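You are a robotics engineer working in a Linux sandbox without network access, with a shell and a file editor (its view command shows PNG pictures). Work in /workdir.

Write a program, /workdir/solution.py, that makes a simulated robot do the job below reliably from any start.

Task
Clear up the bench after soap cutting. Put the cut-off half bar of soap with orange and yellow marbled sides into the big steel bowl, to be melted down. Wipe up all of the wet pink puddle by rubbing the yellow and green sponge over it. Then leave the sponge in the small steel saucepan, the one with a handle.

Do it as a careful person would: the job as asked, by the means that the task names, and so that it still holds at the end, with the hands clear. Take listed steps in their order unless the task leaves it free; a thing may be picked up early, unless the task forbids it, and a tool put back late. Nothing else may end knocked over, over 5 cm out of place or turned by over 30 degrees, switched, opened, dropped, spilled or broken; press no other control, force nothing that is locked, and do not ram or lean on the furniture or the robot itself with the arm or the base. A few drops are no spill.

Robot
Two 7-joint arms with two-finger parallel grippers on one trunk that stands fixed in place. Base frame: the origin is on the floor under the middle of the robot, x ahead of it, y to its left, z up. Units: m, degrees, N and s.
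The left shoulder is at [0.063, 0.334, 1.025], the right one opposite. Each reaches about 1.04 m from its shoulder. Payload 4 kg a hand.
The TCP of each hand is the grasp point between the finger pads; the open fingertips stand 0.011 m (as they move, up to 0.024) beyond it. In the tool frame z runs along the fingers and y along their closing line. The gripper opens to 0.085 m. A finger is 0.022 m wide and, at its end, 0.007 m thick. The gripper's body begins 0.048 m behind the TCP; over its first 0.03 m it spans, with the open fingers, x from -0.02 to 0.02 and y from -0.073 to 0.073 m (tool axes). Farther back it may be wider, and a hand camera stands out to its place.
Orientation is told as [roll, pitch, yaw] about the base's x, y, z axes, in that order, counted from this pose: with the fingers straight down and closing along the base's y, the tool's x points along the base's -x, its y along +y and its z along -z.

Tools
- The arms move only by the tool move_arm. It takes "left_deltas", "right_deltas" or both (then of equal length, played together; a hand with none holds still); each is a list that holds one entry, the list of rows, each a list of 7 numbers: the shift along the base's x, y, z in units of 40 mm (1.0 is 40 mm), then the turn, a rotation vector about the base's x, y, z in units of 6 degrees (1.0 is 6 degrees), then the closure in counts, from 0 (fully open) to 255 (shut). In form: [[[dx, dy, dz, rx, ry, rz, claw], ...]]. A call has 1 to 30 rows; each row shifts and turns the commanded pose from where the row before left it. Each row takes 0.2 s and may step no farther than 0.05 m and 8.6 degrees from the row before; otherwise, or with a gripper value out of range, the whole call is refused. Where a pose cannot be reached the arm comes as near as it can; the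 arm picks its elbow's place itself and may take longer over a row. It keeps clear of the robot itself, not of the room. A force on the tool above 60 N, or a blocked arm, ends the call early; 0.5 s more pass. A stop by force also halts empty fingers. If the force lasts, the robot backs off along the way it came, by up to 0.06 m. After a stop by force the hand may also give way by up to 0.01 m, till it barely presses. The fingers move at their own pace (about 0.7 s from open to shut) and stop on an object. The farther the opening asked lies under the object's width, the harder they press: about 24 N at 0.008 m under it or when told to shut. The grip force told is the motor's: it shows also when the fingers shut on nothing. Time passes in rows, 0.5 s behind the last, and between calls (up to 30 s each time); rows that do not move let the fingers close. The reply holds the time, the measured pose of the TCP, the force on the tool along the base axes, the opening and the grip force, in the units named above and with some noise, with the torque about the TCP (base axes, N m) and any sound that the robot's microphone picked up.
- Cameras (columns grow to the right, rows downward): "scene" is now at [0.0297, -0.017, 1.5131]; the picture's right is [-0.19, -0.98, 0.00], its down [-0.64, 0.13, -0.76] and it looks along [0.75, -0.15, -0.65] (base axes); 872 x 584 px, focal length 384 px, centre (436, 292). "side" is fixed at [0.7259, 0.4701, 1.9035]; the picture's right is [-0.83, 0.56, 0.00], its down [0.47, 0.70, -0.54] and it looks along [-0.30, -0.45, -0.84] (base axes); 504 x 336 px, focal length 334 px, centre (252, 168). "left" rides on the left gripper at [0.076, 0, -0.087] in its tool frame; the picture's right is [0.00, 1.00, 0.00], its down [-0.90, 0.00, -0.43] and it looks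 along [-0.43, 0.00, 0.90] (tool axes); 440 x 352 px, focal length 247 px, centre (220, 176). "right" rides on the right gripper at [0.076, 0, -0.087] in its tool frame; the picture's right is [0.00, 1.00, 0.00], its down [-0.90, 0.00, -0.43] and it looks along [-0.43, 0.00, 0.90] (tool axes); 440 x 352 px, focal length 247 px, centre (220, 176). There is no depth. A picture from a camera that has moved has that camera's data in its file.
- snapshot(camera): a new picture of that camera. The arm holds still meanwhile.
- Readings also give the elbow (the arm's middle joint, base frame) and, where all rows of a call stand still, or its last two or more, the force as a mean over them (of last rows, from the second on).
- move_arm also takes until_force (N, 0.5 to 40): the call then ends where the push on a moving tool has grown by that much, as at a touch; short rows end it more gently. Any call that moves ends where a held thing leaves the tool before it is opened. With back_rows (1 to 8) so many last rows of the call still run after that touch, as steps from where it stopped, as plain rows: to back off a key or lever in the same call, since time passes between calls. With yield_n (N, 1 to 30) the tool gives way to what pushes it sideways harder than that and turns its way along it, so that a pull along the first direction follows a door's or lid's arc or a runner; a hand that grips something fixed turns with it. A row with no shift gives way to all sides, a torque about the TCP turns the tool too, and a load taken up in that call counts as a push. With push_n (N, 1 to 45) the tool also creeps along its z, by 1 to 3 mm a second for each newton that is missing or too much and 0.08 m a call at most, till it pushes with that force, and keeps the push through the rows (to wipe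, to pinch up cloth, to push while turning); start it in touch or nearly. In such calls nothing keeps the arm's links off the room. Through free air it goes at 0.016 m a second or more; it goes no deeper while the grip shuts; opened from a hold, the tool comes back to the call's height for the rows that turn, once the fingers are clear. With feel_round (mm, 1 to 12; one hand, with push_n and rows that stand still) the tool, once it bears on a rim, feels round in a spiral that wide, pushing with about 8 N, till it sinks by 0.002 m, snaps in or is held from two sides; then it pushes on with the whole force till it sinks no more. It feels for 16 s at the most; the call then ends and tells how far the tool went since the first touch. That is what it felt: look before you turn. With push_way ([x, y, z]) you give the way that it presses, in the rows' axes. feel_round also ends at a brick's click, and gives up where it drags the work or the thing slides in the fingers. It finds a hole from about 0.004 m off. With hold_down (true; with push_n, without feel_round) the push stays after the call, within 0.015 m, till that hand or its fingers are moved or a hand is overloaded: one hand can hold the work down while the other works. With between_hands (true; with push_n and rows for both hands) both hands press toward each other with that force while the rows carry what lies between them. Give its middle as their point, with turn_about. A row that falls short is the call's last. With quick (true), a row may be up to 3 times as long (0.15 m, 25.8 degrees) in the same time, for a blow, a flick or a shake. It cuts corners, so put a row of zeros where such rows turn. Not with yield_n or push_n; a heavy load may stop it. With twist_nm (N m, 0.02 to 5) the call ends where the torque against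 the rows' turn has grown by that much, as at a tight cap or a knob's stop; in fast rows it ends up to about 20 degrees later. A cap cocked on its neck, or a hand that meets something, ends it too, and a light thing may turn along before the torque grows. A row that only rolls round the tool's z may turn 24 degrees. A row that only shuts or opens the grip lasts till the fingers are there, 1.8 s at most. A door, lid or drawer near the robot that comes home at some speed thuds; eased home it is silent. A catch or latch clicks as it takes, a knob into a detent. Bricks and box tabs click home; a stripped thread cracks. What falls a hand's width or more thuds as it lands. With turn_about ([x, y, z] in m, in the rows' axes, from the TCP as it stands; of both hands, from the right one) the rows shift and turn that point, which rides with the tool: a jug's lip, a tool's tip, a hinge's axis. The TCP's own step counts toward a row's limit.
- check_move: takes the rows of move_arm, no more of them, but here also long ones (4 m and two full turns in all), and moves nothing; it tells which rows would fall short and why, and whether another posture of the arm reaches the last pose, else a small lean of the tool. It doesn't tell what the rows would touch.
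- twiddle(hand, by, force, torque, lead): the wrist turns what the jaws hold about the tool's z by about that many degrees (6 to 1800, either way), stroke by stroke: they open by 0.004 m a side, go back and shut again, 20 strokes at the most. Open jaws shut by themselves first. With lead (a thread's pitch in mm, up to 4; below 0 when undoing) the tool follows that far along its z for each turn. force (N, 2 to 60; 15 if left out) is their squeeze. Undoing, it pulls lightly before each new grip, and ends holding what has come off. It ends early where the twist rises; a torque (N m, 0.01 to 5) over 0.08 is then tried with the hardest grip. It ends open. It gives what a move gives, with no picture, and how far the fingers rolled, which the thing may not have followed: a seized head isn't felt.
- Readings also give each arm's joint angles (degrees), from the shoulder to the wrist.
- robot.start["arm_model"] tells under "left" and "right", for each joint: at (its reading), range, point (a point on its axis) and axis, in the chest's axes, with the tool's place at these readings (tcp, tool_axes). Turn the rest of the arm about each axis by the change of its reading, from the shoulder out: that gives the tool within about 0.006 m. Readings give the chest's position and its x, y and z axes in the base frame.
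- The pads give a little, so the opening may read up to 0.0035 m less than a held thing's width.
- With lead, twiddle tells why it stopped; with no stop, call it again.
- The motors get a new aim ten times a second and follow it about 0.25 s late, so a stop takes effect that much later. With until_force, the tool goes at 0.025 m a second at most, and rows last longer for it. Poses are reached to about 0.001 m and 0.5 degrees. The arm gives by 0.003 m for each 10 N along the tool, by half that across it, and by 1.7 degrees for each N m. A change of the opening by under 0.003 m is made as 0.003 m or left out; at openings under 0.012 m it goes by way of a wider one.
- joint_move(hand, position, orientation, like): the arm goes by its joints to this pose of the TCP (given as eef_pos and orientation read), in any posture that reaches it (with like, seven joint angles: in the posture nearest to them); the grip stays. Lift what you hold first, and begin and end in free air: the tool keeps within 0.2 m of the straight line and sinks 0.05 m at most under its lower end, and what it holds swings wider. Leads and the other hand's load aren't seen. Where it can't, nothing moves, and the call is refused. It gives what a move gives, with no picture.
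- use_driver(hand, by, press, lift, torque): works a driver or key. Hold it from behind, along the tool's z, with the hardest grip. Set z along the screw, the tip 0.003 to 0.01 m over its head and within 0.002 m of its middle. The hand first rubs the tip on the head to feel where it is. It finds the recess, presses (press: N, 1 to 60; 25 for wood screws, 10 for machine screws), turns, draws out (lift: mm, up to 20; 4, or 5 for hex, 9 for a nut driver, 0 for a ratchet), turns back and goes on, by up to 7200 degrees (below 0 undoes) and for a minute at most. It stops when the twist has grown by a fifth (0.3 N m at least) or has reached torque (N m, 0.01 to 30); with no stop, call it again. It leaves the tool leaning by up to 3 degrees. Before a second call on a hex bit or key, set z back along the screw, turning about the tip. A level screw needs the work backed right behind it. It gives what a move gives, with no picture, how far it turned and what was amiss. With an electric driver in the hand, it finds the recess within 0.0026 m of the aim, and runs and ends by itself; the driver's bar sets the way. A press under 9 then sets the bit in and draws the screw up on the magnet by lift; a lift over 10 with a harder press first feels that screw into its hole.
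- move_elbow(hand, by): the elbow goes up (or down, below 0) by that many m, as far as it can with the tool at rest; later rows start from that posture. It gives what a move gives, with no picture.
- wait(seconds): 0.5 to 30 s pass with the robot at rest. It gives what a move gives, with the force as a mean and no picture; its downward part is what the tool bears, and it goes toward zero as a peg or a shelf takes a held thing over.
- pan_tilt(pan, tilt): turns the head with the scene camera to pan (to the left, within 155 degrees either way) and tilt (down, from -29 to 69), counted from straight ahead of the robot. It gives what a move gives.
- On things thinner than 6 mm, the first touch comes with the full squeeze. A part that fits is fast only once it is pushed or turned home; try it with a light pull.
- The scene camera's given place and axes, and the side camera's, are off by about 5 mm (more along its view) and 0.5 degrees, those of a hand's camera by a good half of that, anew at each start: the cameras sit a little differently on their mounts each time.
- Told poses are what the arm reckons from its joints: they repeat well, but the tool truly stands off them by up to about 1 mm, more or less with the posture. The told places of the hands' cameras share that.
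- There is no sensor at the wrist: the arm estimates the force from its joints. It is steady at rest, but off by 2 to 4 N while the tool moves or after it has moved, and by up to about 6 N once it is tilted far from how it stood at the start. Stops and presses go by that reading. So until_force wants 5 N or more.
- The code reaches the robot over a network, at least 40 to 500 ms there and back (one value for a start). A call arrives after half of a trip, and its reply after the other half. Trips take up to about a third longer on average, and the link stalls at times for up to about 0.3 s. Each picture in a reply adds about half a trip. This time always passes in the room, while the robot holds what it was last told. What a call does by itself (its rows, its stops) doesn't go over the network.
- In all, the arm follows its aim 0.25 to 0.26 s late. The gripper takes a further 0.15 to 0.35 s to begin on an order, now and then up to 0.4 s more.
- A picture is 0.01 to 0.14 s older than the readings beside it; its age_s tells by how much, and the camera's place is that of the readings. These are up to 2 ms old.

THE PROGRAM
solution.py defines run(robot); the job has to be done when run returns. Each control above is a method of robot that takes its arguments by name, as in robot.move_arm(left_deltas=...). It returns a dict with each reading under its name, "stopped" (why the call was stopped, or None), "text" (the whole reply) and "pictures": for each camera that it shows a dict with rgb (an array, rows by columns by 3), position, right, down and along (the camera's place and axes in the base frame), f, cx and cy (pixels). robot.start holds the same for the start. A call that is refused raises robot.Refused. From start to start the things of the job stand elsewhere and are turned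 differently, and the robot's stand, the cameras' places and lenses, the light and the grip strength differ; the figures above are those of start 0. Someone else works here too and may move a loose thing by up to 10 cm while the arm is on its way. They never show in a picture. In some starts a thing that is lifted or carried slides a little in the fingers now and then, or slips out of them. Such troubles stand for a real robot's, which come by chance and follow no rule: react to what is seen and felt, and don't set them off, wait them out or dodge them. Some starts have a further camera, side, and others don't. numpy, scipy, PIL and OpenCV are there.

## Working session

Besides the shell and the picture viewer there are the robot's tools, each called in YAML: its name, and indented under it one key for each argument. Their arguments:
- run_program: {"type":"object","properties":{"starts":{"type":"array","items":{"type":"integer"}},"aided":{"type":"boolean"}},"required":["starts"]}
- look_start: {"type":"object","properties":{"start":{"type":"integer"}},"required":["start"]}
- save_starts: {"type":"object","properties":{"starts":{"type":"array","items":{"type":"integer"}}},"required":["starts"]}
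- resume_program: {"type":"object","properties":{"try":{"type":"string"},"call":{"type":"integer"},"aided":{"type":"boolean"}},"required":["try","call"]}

Start 0 reads:
t: 0.0
left_eef_pos: [0.3681, 0.0772, 1.1753]
left_orientation: [0.1, 0.1, 0.0]
left_contact_force: [0.0, 0.0, 0.0]
left_moment: [0.0, 0.0, 0.0]
left_width: 0.0851
left_finger_force: 0.0
left_joint angles: [36.0, 12.3, -4.3, 68.8, 0.9, 99.1, 140.0]
left_elbow: [0.1349, 0.282, 1.4361]
right_eef_pos: [0.373, -0.2673, 1.1761]
right_orientation: [-0.1, 0.0, 0.0]
right_contact_force: [0.0, 0.0, 0.0]
right_moment: [0.0, 0.0, 0.0]
right_width: 0.0851
right_finger_force: 0.1
right_joint angles: [111.2, -16.1, 78.5, 83.3, 16.0, 99.7, 149.6]
right_elbow: [0.1099, -0.429, 1.4311]
chest position: [-0.0001, 0.0, 1.0248]
chest axes: [[1.0, -0.0002, 0.0], [0.0002, 1.0, 0.0], [0.0, 0.0, 1.0]]
head pan, tilt: [-11.2, 40.4]
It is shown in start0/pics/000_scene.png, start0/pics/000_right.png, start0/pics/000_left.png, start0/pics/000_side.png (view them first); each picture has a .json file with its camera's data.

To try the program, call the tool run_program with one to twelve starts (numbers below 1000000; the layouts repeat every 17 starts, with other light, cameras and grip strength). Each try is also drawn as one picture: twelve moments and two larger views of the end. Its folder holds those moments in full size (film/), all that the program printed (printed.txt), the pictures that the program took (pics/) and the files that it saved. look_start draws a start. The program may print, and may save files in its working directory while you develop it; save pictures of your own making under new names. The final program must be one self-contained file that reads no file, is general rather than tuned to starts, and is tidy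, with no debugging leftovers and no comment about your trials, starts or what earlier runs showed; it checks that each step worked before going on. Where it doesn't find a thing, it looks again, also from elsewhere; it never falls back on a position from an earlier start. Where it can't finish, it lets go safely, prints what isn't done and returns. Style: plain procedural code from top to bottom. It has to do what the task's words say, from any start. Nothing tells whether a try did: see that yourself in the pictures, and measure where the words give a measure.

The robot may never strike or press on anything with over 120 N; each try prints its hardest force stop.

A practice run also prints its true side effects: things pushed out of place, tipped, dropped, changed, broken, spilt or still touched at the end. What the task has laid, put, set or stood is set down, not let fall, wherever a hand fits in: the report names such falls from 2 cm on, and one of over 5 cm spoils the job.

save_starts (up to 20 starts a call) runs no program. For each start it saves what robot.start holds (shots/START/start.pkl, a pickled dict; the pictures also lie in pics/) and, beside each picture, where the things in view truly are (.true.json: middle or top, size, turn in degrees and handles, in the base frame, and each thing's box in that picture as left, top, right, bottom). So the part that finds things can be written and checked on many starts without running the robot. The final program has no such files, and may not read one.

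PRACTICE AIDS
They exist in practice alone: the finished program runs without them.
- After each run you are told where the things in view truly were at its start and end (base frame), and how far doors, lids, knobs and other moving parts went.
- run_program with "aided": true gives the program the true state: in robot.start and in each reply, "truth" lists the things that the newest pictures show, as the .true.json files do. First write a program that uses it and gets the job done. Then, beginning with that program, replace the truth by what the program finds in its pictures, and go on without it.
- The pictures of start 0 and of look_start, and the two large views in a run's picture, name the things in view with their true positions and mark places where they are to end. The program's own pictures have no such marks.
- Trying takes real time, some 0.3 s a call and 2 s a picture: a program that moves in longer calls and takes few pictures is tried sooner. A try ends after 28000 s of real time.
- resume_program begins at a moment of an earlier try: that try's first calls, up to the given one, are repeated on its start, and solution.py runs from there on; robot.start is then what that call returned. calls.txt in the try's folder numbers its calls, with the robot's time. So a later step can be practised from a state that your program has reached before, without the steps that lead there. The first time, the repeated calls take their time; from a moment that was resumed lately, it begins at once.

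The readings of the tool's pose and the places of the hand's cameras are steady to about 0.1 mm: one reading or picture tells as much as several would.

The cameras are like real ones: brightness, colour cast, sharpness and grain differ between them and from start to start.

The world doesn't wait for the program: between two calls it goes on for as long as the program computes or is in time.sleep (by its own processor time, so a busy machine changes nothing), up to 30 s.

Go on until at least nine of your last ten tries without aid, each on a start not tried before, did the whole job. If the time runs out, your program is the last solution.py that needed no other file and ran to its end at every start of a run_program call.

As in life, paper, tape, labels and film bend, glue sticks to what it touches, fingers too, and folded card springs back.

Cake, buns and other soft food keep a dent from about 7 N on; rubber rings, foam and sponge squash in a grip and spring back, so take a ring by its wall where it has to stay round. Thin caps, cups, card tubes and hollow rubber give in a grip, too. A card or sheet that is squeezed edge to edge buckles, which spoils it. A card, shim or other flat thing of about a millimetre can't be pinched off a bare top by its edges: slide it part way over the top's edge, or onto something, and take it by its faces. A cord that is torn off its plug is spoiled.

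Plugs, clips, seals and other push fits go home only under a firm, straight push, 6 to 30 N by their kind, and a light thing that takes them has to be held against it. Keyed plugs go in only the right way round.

```bash
cd /workdir; ls -laR . | head -50; cat start0/pics/*.json; nproc; free -g; python3 -c "import cv2, numpy, scipy; print(cv2.__version__, numpy.__version__, scipy.__version__)"; pip list 2>/dev/null
```

```text
.:
total 16
drwxr-xr-x  4 agent agent 4096 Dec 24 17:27 .
drwxr-xr-x 22 root  root  4096 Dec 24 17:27 ..
drwxr-xr-x  2 agent agent 4096 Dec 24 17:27 pics
drwxr-xr-x  3 agent agent 4096 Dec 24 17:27 start0

./pics:
total 8
drwxr-xr-x 2 agent agent 4096 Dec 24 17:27 .
drwxr-xr-x 4 agent agent 4096 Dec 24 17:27 ..

./start0:
total 12
drwxr-xr-x 3 agent agent 4096 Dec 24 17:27 .
drwxr-xr-x 4 agent agent 4096 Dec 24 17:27 ..
drwxr-xr-x 2 agent agent 4096 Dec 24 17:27 pics

./start0/pics:
total 1448
drwxr-xr-x 2 agent agent   4096 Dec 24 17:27 .
drwxr-xr-x 3 agent agent   4096 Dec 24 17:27 ..
-rw-r--r-- 1 agent agent    191 Jan  1  1970 000_left.json
-rw-r--r-- 1 agent agent 222544 Jan  1  1970 000_left.png
-rw-r--r-- 1 agent agent    195 Jan  1  1970 000_right.json
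-rw-r--r-- 1 agent agent 232884 Jan  1  1970 000_right.png
-rw-r--r-- 1 agent agent    198 Jan  1  1970 000_scene.json
-rw-r--r-- 1 agent agent 714304 Jan  1  1970 000_scene.png
-rw-r--r-- 1 agent agent    197 Jan  1  1970 000_side.json
-rw-r--r-- 1 agent agent 279385 Jan  1  1970 000_side.png
{"position": [0.2931, 0.0767, 1.2622], "right": [0.0016, 1.0, 0.0007], "down": [0.903, -0.0018, 0.4295], "along": [0.4295, -0.0, -0.903], "f": 247.4, "cx": 220.0, "cy": 176.0, "age_s": 0.023}{"position": [0.2968, -0.2672, 1.2621], "right": [0.0003, 1.0, -0.0024], "down": [0.9024, 0.0008, 0.431], "along": [0.431, -0.0022, -0.9023], "f": 247.4, "cx": 220.0, "cy": 176.0, "age_s": 0.022}{"position": [0.0297, -0.017, 1.5131], "right": [-0.1949, -0.9808, 0.0], "down": [-0.6359, 0.1264, -0.7613], "along": [0.7467, -0.1484, -0.6484], "f": 383.6, "cx": 436.0, "cy": 292.0, "age_s": 0.03}{"position": [0.7259, 0.4701, 1.9035], "right": [-0.8292, 0.559, 0.0], "down": [0.4687, 0.6953, -0.5449], "along": [-0.3046, -0.4518, -0.8385], "f": 333.8, "cx": 252.0, "cy": 168.0, "age_s": 0.045}2
               total        used        free      shared  buff/cache   available
Mem:               3           0           3           0           0           3
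Swap:              0           0           0
4.12.0 2.3.5 1.16.1
```

View /workdir/start0/pics/000_scene.png

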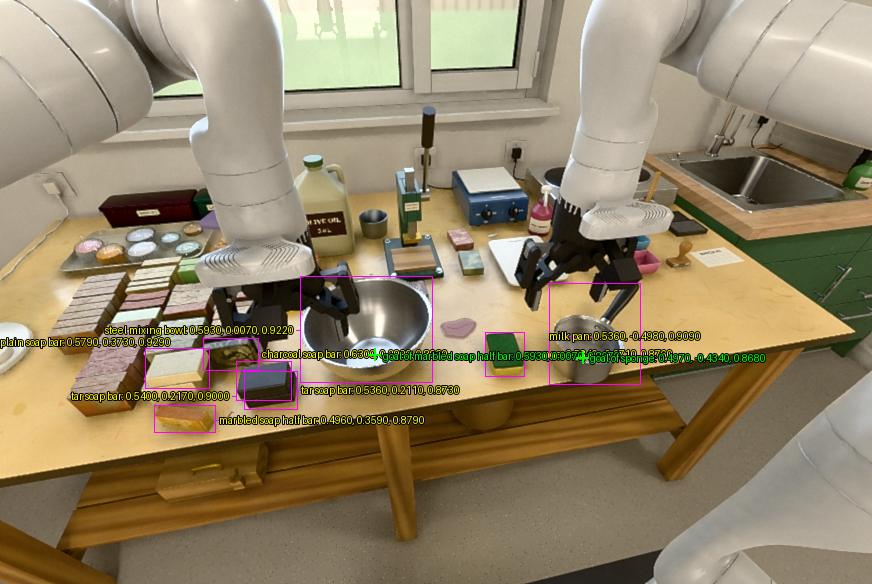

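View /workdir/start0/pics/000_right.png

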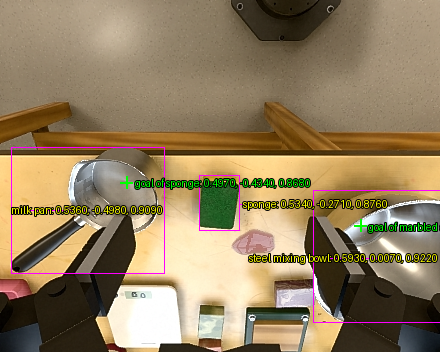

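View /workdir/start0/pics/000_left.png

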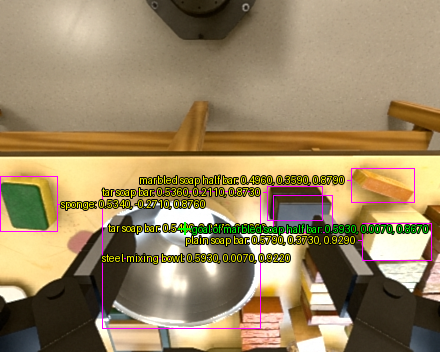

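View /workdir/start0/pics/000_side.png

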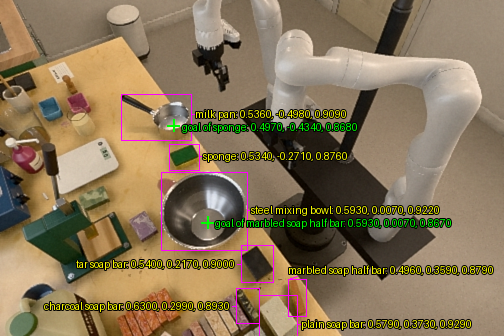

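save_starts:
  starts: [0,1,2,3,4,5,6,7,8,9,10,11,12,13,14,15,16]

```text
shots/0: start.pkl, pics/000_scene.true.json, pics/000_right.true.json, pics/000_left.true.json, pics/000_side.true.json
shots/1: start.pkl, pics/000_scene.true.json, pics/000_right.true.json, pics/000_left.true.json, pics/000_side.true.json
shots/2: start.pkl, pics/000_scene.true.json, pics/000_right.true.json, pics/000_left.true.json, pics/000_side.true.json
shots/3: start.pkl, pics/000_scene.true.json, pics/000_right.true.json, pics/000_left.true.json, pics/000_side.true.json
shots/4: start.pkl, pics/000_scene.true.json, pics/000_right.true.json, pics/000_left.true.json, pics/000_side.true.json
shots/5: start.pkl, pics/000_scene.true.json, pics/000_right.true.json, pics/000_left.true.json, pics/000_side.true.json
shots/6: start.pkl, pics/000_scene.true.json, pics/000_right.true.json, pics/000_left.true.json, pics/000_side.true.json
shots/7: start.pkl, pics/000_scene.true.json, pics/000_right.true.json, pics/000_left.true.json, pics/000_side.true.json
shots/8: start.pkl, pics/000_scene.true.json, pics/000_right.true.json, pics/000_left.true.json, pics/000_side.true.json
shots/9: start.pkl, pics/000_scene.true.json, pics/000_right.true.json, pics/000_left.true.json, pics/000_side.true.json
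shots/10: start.pkl, pics/000_scene.true.json, pics/000_right.true.json, pics/000_left.true.json, pics/000_side.true.json
shots/11: start.pkl, pics/000_scene.true.json, pics/000_right.true.json, pics/000_left.true.json, pics/000_side.true.json
shots/12: start.pkl, pics/000_scene.true.json, pics/000_right.true.json, pics/000_left.true.json, pics/000_side.true.json
shots/13: start.pkl, pics/000_scene.true.json, pics/000_right.true.json, pics/000_left.true.json, pics/000_side.true.json
shots/14: start.pkl, pics/000_scene.true.json, pics/000_right.true.json, pics/000_left.true.json, pics/000_side.true.json
shots/15: start.pkl, pics/000_scene.true.json, pics/000_right.true.json, pics/000_left.true.json, pics/000_side.true.json
shots/16: start.pkl, pics/000_scene.true.json, pics/000_right.true.json, pics/000_left.true.json, pics/000_side.true.json
```

```bash
cd /workdir; ls shots/0 shots/0/pics; cat shots/0/pics/000_scene.true.json; echo; python3 -c "
import pickle
d=pickle.load(open('shots/0/start.pkl','rb'))
for k,v in d.items():
    if k=='pictures': print({a:{c:(e if c!='rgb' else e.shape) for c,e in b.items()} for a,b in v.items()})
    else: print(k,':',v)
"
```

```text
shots/0:
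pics
start.pkl

shots/0/pics:
000_left.json
000_left.png
000_left.true.json
000_right.json
000_right.png
000_right.true.json
000_scene.json
000_scene.png
000_scene.true.json
000_side.json
000_side.png
000_side.true.json
{"time_s": 0.0, "things": [{"name": "marbled soap half bar", "centre": [0.496, 0.359, 0.879], "size": [0.094, 0.051, 0.039], "yaw": -90.0, "tilt": 0, "foot_top_z": [0.86, 0.899], "box": [154, 405, 215, 432]}, {"name": "steel mixing bowl", "centre": [0.593, 0.007, 0.922], "size": [0.26, 0.256, 0.125], "yaw": 178.0, "tilt": 0, "foot_top_z": [0.86, 0.985], "box": [300, 276, 432, 382]}, {"name": "sponge", "centre": [0.534, -0.271, 0.876], "corners": [[0.582, -0.246, 0.863], [0.492, -0.237, 0.863], [0.486, -0.296, 0.863], [0.575, -0.305, 0.877]], "top_z": 0.892, "box": [485, 332, 524, 376]}, {"name": "milk pan", "centre": [0.536, -0.498, 0.909], "size": [0.288, 0.145, 0.098], "yaw": -56.0, "tilt": 0, "foot_top_z": [0.86, 0.958], "handles": [[0.586, -0.567, 0.936]], "box": [549, 283, 640, 384]}, {"name": "tar soap bar", "centre": [0.54, 0.217, 0.9], "size": [0.089, 0.06, 0.027], "yaw": -90.0, "tilt": 0, "foot_top_z": [0.887, 0.914], "box": [236, 361, 291, 400]}, {"name": "tar soap bar", "centre": [0.536, 0.211, 0.873], "size": [0.088, 0.058, 0.027], "yaw": -90.0, "tilt": 0, "foot_top_z": [0.86, 0.887], "box": [244, 371, 297, 409]}, {"name": "plain soap bar", "centre": [0.579, 0.373, 0.929], "size": [0.09, 0.06, 0.027], "yaw": -90.0, "tilt": 0, "foot_top_z": [0.916, 0.942], "box": [145, 348, 209, 388]}, {"name": "charcoal soap bar", "centre": [0.63, 0.299, 0.893], "size": [0.089, 0.019, 0.067], "yaw": -90.0, "tilt": 0, "foot_top_z": [0.86, 0.927], "box": [203, 338, 258, 370]}]}
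stopped : None
text : t: 0.0
left_eef_pos: [0.3681, 0.0772, 1.1753]
left_orientation: [0.1, 0.1, 0.0]
left_contact_force: [0.0, 0.0, 0.0]
left_moment: [0.0, 0.0, 0.0]
left_width: 0.0851
left_finger_force: 0.0
left_joint angles: [36.0, 12.3, -4.3, 68.8, 0.9, 99.1, 140.0]
left_elbow: [0.1349, 0.282, 1.4361]
right_eef_pos: [0.373, -0.2673, 1.1761]
right_orientation: [-0.1, 0.0, 0.0]
right_contact_force: [0.0, 0.0, 0.0]
right_moment: [0.0, 0.0, 0.0]
right_width: 0.0851
right_finger_force: 0.1
right_joint angles: [111.2, -16.1, 78.5, 83.3, 16.0, 99.7, 149.6]
right_elbow: [0.1099, -0.429, 1.4311]
chest position: [-0.0001, 0.0, 1.0248]
chest axes: [[1.0, -0.0002, 0.0], [0.0002, 1.0, 0.0], [0.0, 0.0, 1.0]]
head pan, tilt: [-11.2, 40.4]
t : 0.0
left_eef_pos : [0.3681, 0.0772, 1.1753]
left_orientation : [0.1, 0.1, 0.0]
left_contact_force : [0.0, 0.0, 0.0]
left_moment : [0.0, 0.0, 0.0]
left_width : 0.0851
left_finger_force : 0.0
left_joint angles : [36.0, 12.3, -4.3, 68.8, 0.9, 99.1, 140.0]
left_elbow : [0.1349, 0.282, 1.4361]
right_eef_pos : [0.373, -0.2673, 1.1761]
right_orientation : [-0.1, 0.0, 0.0]
right_contact_force : [0.0, 0.0, 0.0]
right_moment : [0.0, 0.0, 0.0]
right_width : 0.0851
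right_finger_force : 0.1
right_joint angles : [111.2, -16.1, 78.5, 83.3, 16.0, 99.7, 149.6]
right_elbow : [0.1099, -0.429, 1.4311]
chest position : [-0.0001, 0.0, 1.0248]
chest axes : [[1.0, -0.0002, 0.0], [0.0002, 1.0, 0.0], [0.0, 0.0, 1.0]]
head pan, tilt : [-11.2, 40.4]
{'scene': {'position': array([ 0.0297, -0.017 ,  1.5131]), 'right': array([-0.1949, -0.9808,  0.    ]), 'down': array([-0.6359,  0.1264, -0.7613]), 'along': array([ 0.7467, -0.1484, -0.6484]), 'f': 383.6, 'cx': 436.0, 'cy': 292.0, 'age_s': 0.03, 'rgb': (584, 872, 3)}, 'right': {'position': array([ 0.2968, -0.2672,  1.2621]), 'right': array([ 3.0e-04,  1.0e+00, -2.4e-03]), 'down': array([9.024e-01, 8.000e-04, 4.310e-01]), 'along': array([ 0.431 , -0.0022, -0.9023]), 'f': 247.4, 'cx': 220.0, 'cy': 176.0, 'age_s': 0.022, 'rgb': (352, 440, 3)}, 'left': {'position': array([0.2931, 0.0767, 1.2622]), 'right': array([1.6e-03, 1.0e+00, 7.0e-04]), 'down': array([ 0.903 , -0.0018,  0.4295]), 'along': array([ 0.4295, -0.    , -0.903 ]), 'f': 247.4, 'cx': 220.0, 'cy': 176.0, 'age_s': 0.023, 'rgb': (352, 440, 3)}, 'side': {'position': array([0.7259, 0.4701, 1.9035]), 'right': array([-0.8292,  0.559 ,  0.    ]), 'down': array([ 0.4687,  0.6953, -0.5449]), 'along': array([-0.3046, -0.4518, -0.8385]), 'f': 333.8, 'cx': 252.0, 'cy': 168.0, 'age_s': 0.045, 'rgb': (336, 504, 3)}}
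arm_model : {'left': {'at': [36.02, 12.31, -4.29, 68.82, 0.91, 99.05, 139.96], 'range': [[-175.0, 175.0], [-126.0, 126.0], [-175.0, 175.0], [2.0, 145.0], [-175.0, 175.0], [-117.0, 117.0], [-175.0, 175.0]], 'point': [[0.06, 0.33, -0.1284], [0.0632, 0.3343, 0.0], [0.1032, 0.3131, 0.2055], [0.1354, 0.2819, 0.4112], [0.2888, 0.1444, 0.4435], [0.3688, 0.0769, 0.4599], [0.3683, 0.0771, 0.2925]], 'axis': [[0.0, 0.0, -1.0], [0.5881, 0.8088, 0.0], [0.1725, -0.1254, 0.977], [0.6455, 0.7636, -0.0159], [0.7561, -0.6359, 0.1547], [0.6437, 0.7653, -0.0002], [-0.0022, 0.0016, -1.0]], 'slides': [False, False, False, False, False, False, False], 'tcp': [0.368, 0.0773, 0.1504], 'tool_axes': [[-1.0, 0.0006, 0.0022], [0.0006, 1.0, 0.0016], [-0.0022, 0.0016, -1.0]]}, 'right': {'at': [111.22, -16.08, 78.46, 83.26, 16.04, 99.73, 149.58], 'range': [[-175.0, 175.0], [-126.0, 126.0], [-175.0, 175.0], [2.0, 145.0], [-175.0, 175.0], [-117.0, 117.0], [-175.0, 175.0]], 'point': [[0.06, -0.33, -0.1284], [0.065, -0.3281, 0.0], [0.092, -0.3801, 0.2022], [0.1098, -0.4292, 0.406], [0.2835, -0.3199, 0.4427], [0.3734, -0.2668, 0.4605], [0.3733, -0.2669, 0.293]], 'axis': [[0.0, 0.0, 1.0], [-0.9322, -0.362, 0.0], [-0.1002, 0.2581, -0.9609], [-0.5272, 0.8052, 0.2713], [-0.8497, -0.4998, -0.1677], [-0.5069, 0.862, -0.0011], [0.0006, 0.0017, 1.0]], 'slides': [False, False, False, False, False, False, False], 'tcp': [0.3732, -0.2672, 0.151], 'tool_axes': [[-1.0, -0.0007, 0.0006], [-0.0007, 1.0, -0.0017], [-0.0006, -0.0017, -1.0]]}}
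```

```bash
cd /workdir; mkdir -p dev; cat > dev/mont.py <<'E'
import sys, cv2, numpy as np
def mont(files, out, cols=2, scale=1.0):
    ims=[cv2.imread(f) if isinstance(f,str) else f for f in files]
    ims=[cv2.resize(i,None,fx=scale,fy=scale,interpolation=cv2.INTER_AREA if scale<1 else cv2.INTER_CUBIC) for i in ims]
    h=max(i.shape[0] for i in ims); w=max(i.shape[1] for i in ims)
    rows=(len(ims)+cols-1)//cols
    M=np.zeros((rows*h,cols*w,3),np.uint8)
    for k,i in enumerate(ims):
        M[(k//cols)*h:(k//cols)*h+i.shape[0],(k%cols)*w:(k%cols)*w+i.shape[1]]=i
    cv2.imwrite(out,M)
if __name__=='__main__':
    mont(sys.argv[4:],sys.argv[1],int(sys.argv[2]),float(sys.argv[3]))
E
python3 dev/mont.py dev/m1.png 2 1 shots/{0,1,2,3,4,5}/pics/000_scene.png
python3 dev/mont.py dev/m2.png 2 1 shots/{6,7,8,9,10,11}/pics/000_scene.png
python3 dev/mont.py dev/m3.png 2 1 shots/{12,13,14,15,16}/pics/000_scene.png
python3 - <<'E'
import json,pickle,glob
for s in range(17):
    d=pickle.load(open(f'shots/{s}/start.pkl','rb'))
    print('==',s,d['left_eef_pos'],d['right_eef_pos'],d['head pan, tilt'],d['chest position'],list(d['pictures']),d['pictures']['scene']['f'],d['pictures']['left']['f'],d['pictures']['scene']['position'])
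    T={}
    for f in glob.glob(f'shots/{s}/pics/*.true.json'):
        for t in json.load(open(f))['things']:
            T[(t['name'],tuple(t['centre']))]=t
    for k,t in sorted(T.items()):
        if any(a in k[0] for a in('marbled','bowl','sponge','pan')):
            print('  ',{a:b for a,b in t.items() if a not in('box',)})
E
```

```text
== 0 [0.3681, 0.0772, 1.1753] [0.373, -0.2673, 1.1761] [-11.2, 40.4] [-0.0001, 0.0, 1.0248] ['scene', 'right', 'left', 'side'] 383.6 247.4 [ 0.0297 -0.017   1.5131]
   {'name': 'marbled soap half bar', 'centre': [0.496, 0.359, 0.879], 'size': [0.094, 0.051, 0.039], 'yaw': -90.0, 'tilt': 0, 'foot_top_z': [0.86, 0.899]}
   {'name': 'milk pan', 'centre': [0.536, -0.498, 0.909], 'size': [0.288, 0.145, 0.098], 'yaw': -56.0, 'tilt': 0, 'foot_top_z': [0.86, 0.958], 'handles': [[0.586, -0.567, 0.936]]}
   {'name': 'sponge', 'centre': [0.534, -0.271, 0.876], 'corners': [[0.582, -0.246, 0.863], [0.492, -0.237, 0.863], [0.486, -0.296, 0.863], [0.575, -0.305, 0.877]], 'top_z': 0.892}
   {'name': 'steel mixing bowl', 'centre': [0.593, 0.007, 0.922], 'size': [0.26, 0.256, 0.125], 'yaw': 178.0, 'tilt': 0, 'foot_top_z': [0.86, 0.985]}
== 1 [0.3395, 0.1612, 1.1759] [0.3423, -0.1556, 1.1764] [-5.4, 39.0] [-0.0001, 0.0001, 1.0248] ['scene', 'right', 'left', 'side'] 331.2 247.4 [ 0.032  -0.0084  1.5152]
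   {'name': 'marbled soap half bar', 'centre': [0.431, 0.471, 0.879], 'size': [0.094, 0.051, 0.039], 'yaw': -95.0, 'tilt': 0, 'foot_top_z': [0.86, 0.899]}
   {'name': 'milk pan', 'centre': [0.521, -0.418, 0.909], 'size': [0.288, 0.145, 0.098], 'yaw': -142.0, 'tilt': 0, 'foot_top_z': [0.86, 0.958], 'handles': [[0.456, -0.473, 0.936]]}
   {'name': 'sponge', 'centre': [0.465, -0.142, 0.876], 'corners': [[0.519, -0.144, 0.889], [0.487, -0.093, 0.877], [0.411, -0.14, 0.863], [0.443, -0.191, 0.877]], 'top_z': 0.892}
   {'name': 'steel mixing bowl', 'centre': [0.57, 0.09, 0.922], 'size': [0.26, 0.256, 0.125], 'yaw': -90.0, 'tilt': 0, 'foot_top_z': [0.86, 0.985]}
== 2 [0.3512, 0.1354, 1.176] [0.3512, -0.1331, 1.1759] [-9.2, 46.4] [-0.0001, -0.0, 1.0248] ['scene', 'right', 'left', 'side'] 352.6 247.4 [ 0.0282 -0.0135  1.5015]
   {'name': 'marbled soap half bar', 'centre': [0.439, 0.398, 0.879], 'size': [0.094, 0.051, 0.039], 'yaw': -113.0, 'tilt': 0, 'foot_top_z': [0.86, 0.899]}
   {'name': 'milk pan', 'centre': [0.475, -0.349, 0.909], 'size': [0.288, 0.145, 0.098], 'yaw': -109.0, 'tilt': 0, 'foot_top_z': [0.86, 0.958], 'handles': [[0.451, -0.431, 0.936]]}
   {'name': 'sponge', 'centre': [0.439, -0.109, 0.876], 'corners': [[0.477, -0.148, 0.877], [0.46, -0.059, 0.863], [0.401, -0.071, 0.877], [0.418, -0.159, 0.889]], 'top_z': 0.892}
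   {'name': 'steel mixing bowl', 'centre': [0.57, 0.09, 0.922], 'size': [0.26, 0.256, 0.125], 'yaw': -90.0, 'tilt': 0, 'foot_top_z': [0.86, 0.985]}
== 3 [0.3609, 0.1067, 1.1765] [0.3787, -0.2612, 1.1757] [-8.8, 53.1] [-0.0, -0.0001, 1.0248] ['scene', 'right', 'left', 'side'] 415.5 247.4 [ 0.0193 -0.0116  1.495 ]
   {'name': 'marbled soap half bar', 'centre': [0.436, 0.47, 0.879], 'size': [0.094, 0.051, 0.039], 'yaw': -120.0, 'tilt': 0, 'foot_top_z': [0.86, 0.899]}
   {'name': 'milk pan', 'centre': [0.505, -0.604, 0.909], 'size': [0.288, 0.145, 0.098], 'yaw': -154.0, 'tilt': 0, 'foot_top_z': [0.86, 0.958], 'handles': [[0.43, -0.644, 0.936]]}
   {'name': 'sponge', 'centre': [0.54, -0.275, 0.876], 'corners': [[0.593, -0.284, 0.877], [0.528, -0.223, 0.863], [0.487, -0.266, 0.877], [0.552, -0.328, 0.889]], 'top_z': 0.892}
   {'name': 'steel mixing bowl', 'centre': [0.57, 0.09, 0.922], 'size': [0.26, 0.256, 0.125], 'yaw': -90.0, 'tilt': 0, 'foot_top_z': [0.86, 0.985]}
== 4 [0.3622, 0.1016, 1.1758] [0.3431, -0.1531, 1.1758] [-11.9, 46.9] [-0.0001, 0.0, 1.0246] ['scene', 'right', 'left', 'side'] 440.8 247.4 [ 0.0244 -0.017   1.5035]
   {'name': 'marbled soap half bar', 'centre': [0.445, 0.459, 0.879], 'size': [0.094, 0.051, 0.039], 'yaw': -90.0, 'tilt': 0, 'foot_top_z': [0.86, 0.899]}
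   {'name': 'milk pan', 'centre': [0.497, -0.623, 0.909], 'size': [0.288, 0.145, 0.098], 'yaw': -66.0, 'tilt': 0, 'foot_top_z': [0.86, 0.958], 'handles': [[0.535, -0.699, 0.936]]}
   {'name': 'sponge', 'centre': [0.443, -0.147, 0.876], 'corners': [[0.492, -0.125, 0.863], [0.404, -0.11, 0.863], [0.394, -0.169, 0.877], [0.482, -0.184, 0.889]], 'top_z': 0.892}
   {'name': 'steel mixing bowl', 'centre': [0.57, 0.14, 0.922], 'size': [0.26, 0.256, 0.125], 'yaw': -90.0, 'tilt': 0, 'foot_top_z': [0.86, 0.985]}
== 5 [0.37, 0.0676, 1.1766] [0.3983, -0.2317, 1.1761] [-10.1, 47.2] [0.0, 0.0, 1.0248] ['scene', 'right', 'left', 'side'] 370.3 247.4 [ 0.0246 -0.0144  1.5031]
   {'name': 'marbled soap half bar', 'centre': [0.439, 0.426, 0.879], 'size': [0.094, 0.051, 0.039], 'yaw': -114.0, 'tilt': 0, 'foot_top_z': [0.86, 0.899]}
   {'name': 'milk pan', 'centre': [0.512, -0.648, 0.909], 'size': [0.288, 0.145, 0.098], 'yaw': -83.0, 'tilt': 0, 'foot_top_z': [0.86, 0.958], 'handles': [[0.526, -0.732, 0.936]]}
   {'name': 'sponge', 'centre': [0.456, -0.15, 0.876], 'corners': [[0.505, -0.127, 0.863], [0.416, -0.114, 0.863], [0.407, -0.173, 0.863], [0.496, -0.186, 0.877]], 'top_z': 0.892}
   {'name': 'steel mixing bowl', 'centre': [0.57, 0.09, 0.922], 'size': [0.26, 0.256, 0.125], 'yaw': -90.0, 'tilt': 0, 'foot_top_z': [0.86, 0.985]}
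== 6 [0.3641, 0.0944, 1.2067] [0.3208, -0.196, 1.2247] [-12.0, 53.0] [-0.0001, 0.0001, 1.025] ['scene', 'right', 'left', 'side'] 333.2 247.4 [ 0.0186 -0.0159  1.4952]
   {'name': 'marbled soap half bar', 'centre': [0.496, 0.409, 0.879], 'size': [0.094, 0.051, 0.039], 'yaw': -90.0, 'tilt': 0, 'foot_top_z': [0.86, 0.899]}
   {'name': 'milk pan', 'centre': [0.558, -0.536, 0.909], 'size': [0.288, 0.145, 0.098], 'yaw': -17.0, 'tilt': 0, 'foot_top_z': [0.86, 0.958], 'handles': [[0.64, -0.557, 0.936]]}
   {'name': 'sponge', 'centre': [0.536, -0.179, 0.876], 'corners': [[0.57, -0.138, 0.877], [0.511, -0.132, 0.863], [0.502, -0.221, 0.863], [0.561, -0.227, 0.863]], 'top_z': 0.892}
   {'name': 'steel mixing bowl', 'centre': [0.62, 0.09, 0.922], 'size': [0.26, 0.256, 0.125], 'yaw': -90.0, 'tilt': 0, 'foot_top_z': [0.86, 0.985]}
== 7 [0.368, 0.0781, 1.2004] [0.3565, -0.2902, 1.2192] [-6.8, 39.5] [-0.0, 0.0002, 1.0247] ['scene', 'right', 'left', 'side'] 394.5 247.4 [ 0.0315 -0.0105  1.5146]
   {'name': 'marbled soap half bar', 'centre': [0.528, 0.395, 0.879], 'size': [0.094, 0.051, 0.039], 'yaw': -92.0, 'tilt': 0, 'foot_top_z': [0.86, 0.899]}
   {'name': 'milk pan', 'centre': [0.705, -0.513, 0.909], 'size': [0.288, 0.145, 0.098], 'yaw': 86.0, 'tilt': 0, 'foot_top_z': [0.86, 0.958], 'handles': [[0.708, -0.427, 0.936]]}
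   {'name': 'sponge', 'centre': [0.549, -0.24, 0.876], 'corners': [[0.603, -0.237, 0.863], [0.526, -0.192, 0.863], [0.495, -0.243, 0.877], [0.572, -0.289, 0.889]], 'top_z': 0.892}
   {'name': 'steel mixing bowl', 'centre': [0.67, 0.04, 0.922], 'size': [0.26, 0.256, 0.125], 'yaw': -90.0, 'tilt': 0, 'foot_top_z': [0.86, 0.985]}
== 8 [0.364, 0.0947, 1.2056] [0.4003, -0.2257, 1.1759] [-12.1, 47.9] [0.0, 0.0001, 1.0248] ['scene', 'right', 'left', 'side'] 423.0 247.4 [ 0.0235 -0.017   1.5022]
   {'name': 'marbled soap half bar', 'centre': [0.487, 0.435, 0.879], 'size': [0.094, 0.051, 0.039], 'yaw': 85.0, 'tilt': 0, 'foot_top_z': [0.86, 0.899]}
   {'name': 'milk pan', 'centre': [0.553, -0.628, 0.909], 'size': [0.288, 0.145, 0.098], 'yaw': -158.0, 'tilt': 0, 'foot_top_z': [0.86, 0.958], 'handles': [[0.475, -0.663, 0.936]]}
   {'name': 'sponge', 'centre': [0.518, -0.215, 0.876], 'corners': [[0.564, -0.187, 0.889], [0.51, -0.162, 0.863], [0.472, -0.243, 0.863], [0.526, -0.268, 0.877]], 'top_z': 0.892}
   {'name': 'steel mixing bowl', 'centre': [0.62, 0.09, 0.922], 'size': [0.26, 0.256, 0.125], 'yaw': -90.0, 'tilt': 0, 'foot_top_z': [0.86, 0.985]}
== 9 [0.3498, 0.1389, 1.1758] [0.3473, -0.1447, 1.1762] [-10.1, 53.5] [-0.0001, 0.0001, 1.0247] ['scene', 'right', 'left', 'side'] 342.2 247.4 [ 0.0185 -0.0133  1.4945]
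   {'name': 'marbled soap half bar', 'centre': [0.496, 0.459, 0.879], 'size': [0.094, 0.051, 0.039], 'yaw': -90.0, 'tilt': 0, 'foot_top_z': [0.86, 0.899]}
   {'name': 'milk pan', 'centre': [0.529, -0.533, 0.909], 'size': [0.288, 0.145, 0.098], 'yaw': -119.0, 'tilt': 0, 'foot_top_z': [0.86, 0.958], 'handles': [[0.49, -0.609, 0.936]]}
   {'name': 'sponge', 'centre': [0.634, -0.244, 0.876], 'corners': [[0.681, -0.27, 0.863], [0.64, -0.191, 0.877], [0.587, -0.218, 0.863], [0.628, -0.298, 0.863]], 'top_z': 0.892}
   {'name': 'steel mixing bowl', 'centre': [0.62, 0.14, 0.922], 'size': [0.26, 0.256, 0.125], 'yaw': -90.0, 'tilt': 0, 'foot_top_z': [0.86, 0.985]}
== 10 [0.3686, 0.0766, 1.1764] [0.4033, -0.2208, 1.1757] [-8.5, 38.5] [-0.0, -0.0001, 1.0248] ['scene', 'right', 'left', 'side'] 401.8 247.4 [ 0.0318 -0.0131  1.5161]
   {'name': 'marbled soap half bar', 'centre': [0.469, 0.408, 0.879], 'size': [0.094, 0.051, 0.039], 'yaw': 88.0, 'tilt': 0, 'foot_top_z': [0.86, 0.899]}
   {'name': 'milk pan', 'centre': [0.544, -0.521, 0.909], 'size': [0.288, 0.145, 0.098], 'yaw': -129.0, 'tilt': 0, 'foot_top_z': [0.86, 0.958], 'handles': [[0.493, -0.589, 0.936]]}
   {'name': 'sponge', 'centre': [0.492, -0.204, 0.876], 'corners': [[0.546, -0.208, 0.863], [0.516, -0.156, 0.863], [0.438, -0.2, 0.889], [0.468, -0.252, 0.863]], 'top_z': 0.892}
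   {'name': 'steel mixing bowl', 'centre': [0.62, 0.09, 0.922], 'size': [0.26, 0.256, 0.125], 'yaw': -90.0, 'tilt': 0, 'foot_top_z': [0.86, 0.985]}
== 11 [0.3992, 0.2285, 1.1762] [0.3558, -0.1198, 1.1762] [0.3, 43.4] [0.0, -0.0, 1.0246] ['scene', 'right', 'left', 'side'] 408.3 247.4 [2.9100e-02 4.0000e-04 1.5087e+00]
   {'name': 'marbled soap half bar', 'centre': [0.438, 0.613, 0.879], 'size': [0.094, 0.051, 0.039], 'yaw': 78.0, 'tilt': 0, 'foot_top_z': [0.86, 0.899]}
   {'name': 'milk pan', 'centre': [0.498, -0.438, 0.909], 'size': [0.288, 0.145, 0.098], 'yaw': -45.0, 'tilt': 0, 'foot_top_z': [0.86, 0.958], 'handles': [[0.561, -0.496, 0.936]]}
   {'name': 'sponge', 'centre': [0.439, -0.139, 0.876], 'corners': [[0.492, -0.128, 0.889], [0.45, -0.086, 0.863], [0.386, -0.15, 0.863], [0.428, -0.192, 0.863]], 'top_z': 0.892}
   {'name': 'steel mixing bowl', 'centre': [0.57, 0.14, 0.922], 'size': [0.26, 0.256, 0.125], 'yaw': -90.0, 'tilt': 0, 'foot_top_z': [0.86, 0.985]}
== 12 [0.3323, 0.1768, 1.239] [0.343, -0.1549, 1.215] [-2.9, 51.5] [-0.0, 0.0, 1.0248] ['scene', 'right', 'left', 'side'] 372.6 247.4 [ 0.0217 -0.0039  1.4972]
   {'name': 'marbled soap half bar', 'centre': [0.546, 0.459, 0.879], 'size': [0.094, 0.051, 0.039], 'yaw': -90.0, 'tilt': 0, 'foot_top_z': [0.86, 0.899]}
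   {'name': 'milk pan', 'centre': [0.547, -0.323, 0.909], 'size': [0.288, 0.145, 0.098], 'yaw': -88.0, 'tilt': 0, 'foot_top_z': [0.86, 0.958], 'handles': [[0.553, -0.408, 0.936]]}
   {'name': 'sponge', 'centre': [0.576, -0.094, 0.876], 'corners': [[0.615, -0.131, 0.863], [0.595, -0.044, 0.877], [0.537, -0.057, 0.863], [0.557, -0.144, 0.863]], 'top_z': 0.892}
   {'name': 'steel mixing bowl', 'centre': [0.67, 0.14, 0.922], 'size': [0.26, 0.256, 0.125], 'yaw': -90.0, 'tilt': 0, 'foot_top_z': [0.86, 0.985]}
== 13 [0.3605, 0.1069, 1.1758] [0.3434, -0.1529, 1.1768] [-4.8, 45.4] [0.0001, 0.0, 1.0248] ['scene', 'right', 'left', 'side'] 427.1 247.4 [ 0.0279 -0.007   1.5051]
   {'name': 'marbled soap half bar', 'centre': [0.451, 0.447, 0.879], 'size': [0.094, 0.051, 0.039], 'yaw': -88.0, 'tilt': 0, 'foot_top_z': [0.86, 0.899]}
   {'name': 'milk pan', 'centre': [0.532, -0.476, 0.909], 'size': [0.288, 0.145, 0.098], 'yaw': -10.0, 'tilt': 0, 'foot_top_z': [0.86, 0.958], 'handles': [[0.617, -0.487, 0.936]]}
   {'name': 'sponge', 'centre': [0.455, -0.181, 0.876], 'corners': [[0.489, -0.139, 0.877], [0.429, -0.134, 0.863], [0.421, -0.223, 0.863], [0.481, -0.228, 0.863]], 'top_z': 0.892}
   {'name': 'steel mixing bowl', 'centre': [0.527, 0.06, 0.922], 'size': [0.26, 0.256, 0.125], 'yaw': -84.0, 'tilt': 0, 'foot_top_z': [0.86, 0.985]}
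== 14 [0.3508, 0.1354, 1.176] [0.3371, -0.1664, 1.176] [-6.6, 54.5] [-0.0002, -0.0002, 1.0248] ['scene', 'right', 'left', 'side'] 373.4 247.4 [ 0.0182 -0.0085  1.4931]
   {'name': 'marbled soap half bar', 'centre': [0.521, 0.419, 0.879], 'size': [0.094, 0.051, 0.039], 'yaw': 87.0, 'tilt': 0, 'foot_top_z': [0.86, 0.899]}
   {'name': 'milk pan', 'centre': [0.612, -0.407, 0.909], 'size': [0.288, 0.145, 0.098], 'yaw': 141.0, 'tilt': 0, 'foot_top_z': [0.86, 0.958], 'handles': [[0.544, -0.356, 0.936]]}
   {'name': 'sponge', 'centre': [0.549, -0.142, 0.876], 'corners': [[0.598, -0.165, 0.877], [0.551, -0.088, 0.863], [0.5, -0.12, 0.877], [0.547, -0.196, 0.889]], 'top_z': 0.892}
   {'name': 'steel mixing bowl', 'centre': [0.67, 0.09, 0.922], 'size': [0.26, 0.256, 0.125], 'yaw': -90.0, 'tilt': 0, 'foot_top_z': [0.86, 0.985]}
== 15 [0.3561, 0.1216, 1.176] [0.401, -0.2258, 1.1762] [-8.8, 56.3] [0.0001, 0.0, 1.0246] ['scene', 'right', 'left', 'side'] 352.2 247.4 [ 0.0158 -0.0112  1.4909]
   {'name': 'marbled soap half bar', 'centre': [0.496, 0.409, 0.879], 'size': [0.094, 0.051, 0.039], 'yaw': -90.0, 'tilt': 0, 'foot_top_z': [0.86, 0.899]}
   {'name': 'milk pan', 'centre': [0.553, -0.432, 0.909], 'size': [0.288, 0.145, 0.098], 'yaw': 156.0, 'tilt': 0, 'foot_top_z': [0.86, 0.958], 'handles': [[0.473, -0.401, 0.936]]}
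   {'name': 'sponge', 'centre': [0.521, -0.106, 0.876], 'corners': [[0.573, -0.093, 0.863], [0.489, -0.063, 0.863], [0.469, -0.119, 0.863], [0.553, -0.15, 0.877]], 'top_z': 0.892}
   {'name': 'steel mixing bowl', 'centre': [0.62, 0.09, 0.922], 'size': [0.26, 0.256, 0.125], 'yaw': -90.0, 'tilt': 0, 'foot_top_z': [0.86, 0.985]}
== 16 [0.3444, 0.15, 1.1752] [0.3376, -0.1662, 1.176] [-7.5, 52.9] [-0.0001, -0.0001, 1.0249] ['scene', 'right', 'left', 'side'] 345.2 247.4 [ 0.0196 -0.01    1.4952]
   {'name': 'marbled soap half bar', 'centre': [0.496, 0.459, 0.879], 'size': [0.094, 0.051, 0.039], 'yaw': -90.0, 'tilt': 0, 'foot_top_z': [0.86, 0.899]}
   {'name': 'milk pan', 'centre': [0.546, -0.483, 0.909], 'size': [0.288, 0.145, 0.098], 'yaw': 29.0, 'tilt': 0, 'foot_top_z': [0.86, 0.958], 'handles': [[0.619, -0.438, 0.936]]}
   {'name': 'sponge', 'centre': [0.535, -0.113, 0.876], 'corners': [[0.574, -0.15, 0.863], [0.554, -0.063, 0.863], [0.496, -0.076, 0.863], [0.516, -0.163, 0.877]], 'top_z': 0.892}
   {'name': 'steel mixing bowl', 'centre': [0.62, 0.14, 0.922], 'size': [0.26, 0.256, 0.125], 'yaw': -90.0, 'tilt': 0, 'foot_top_z': [0.86, 0.985]}
```

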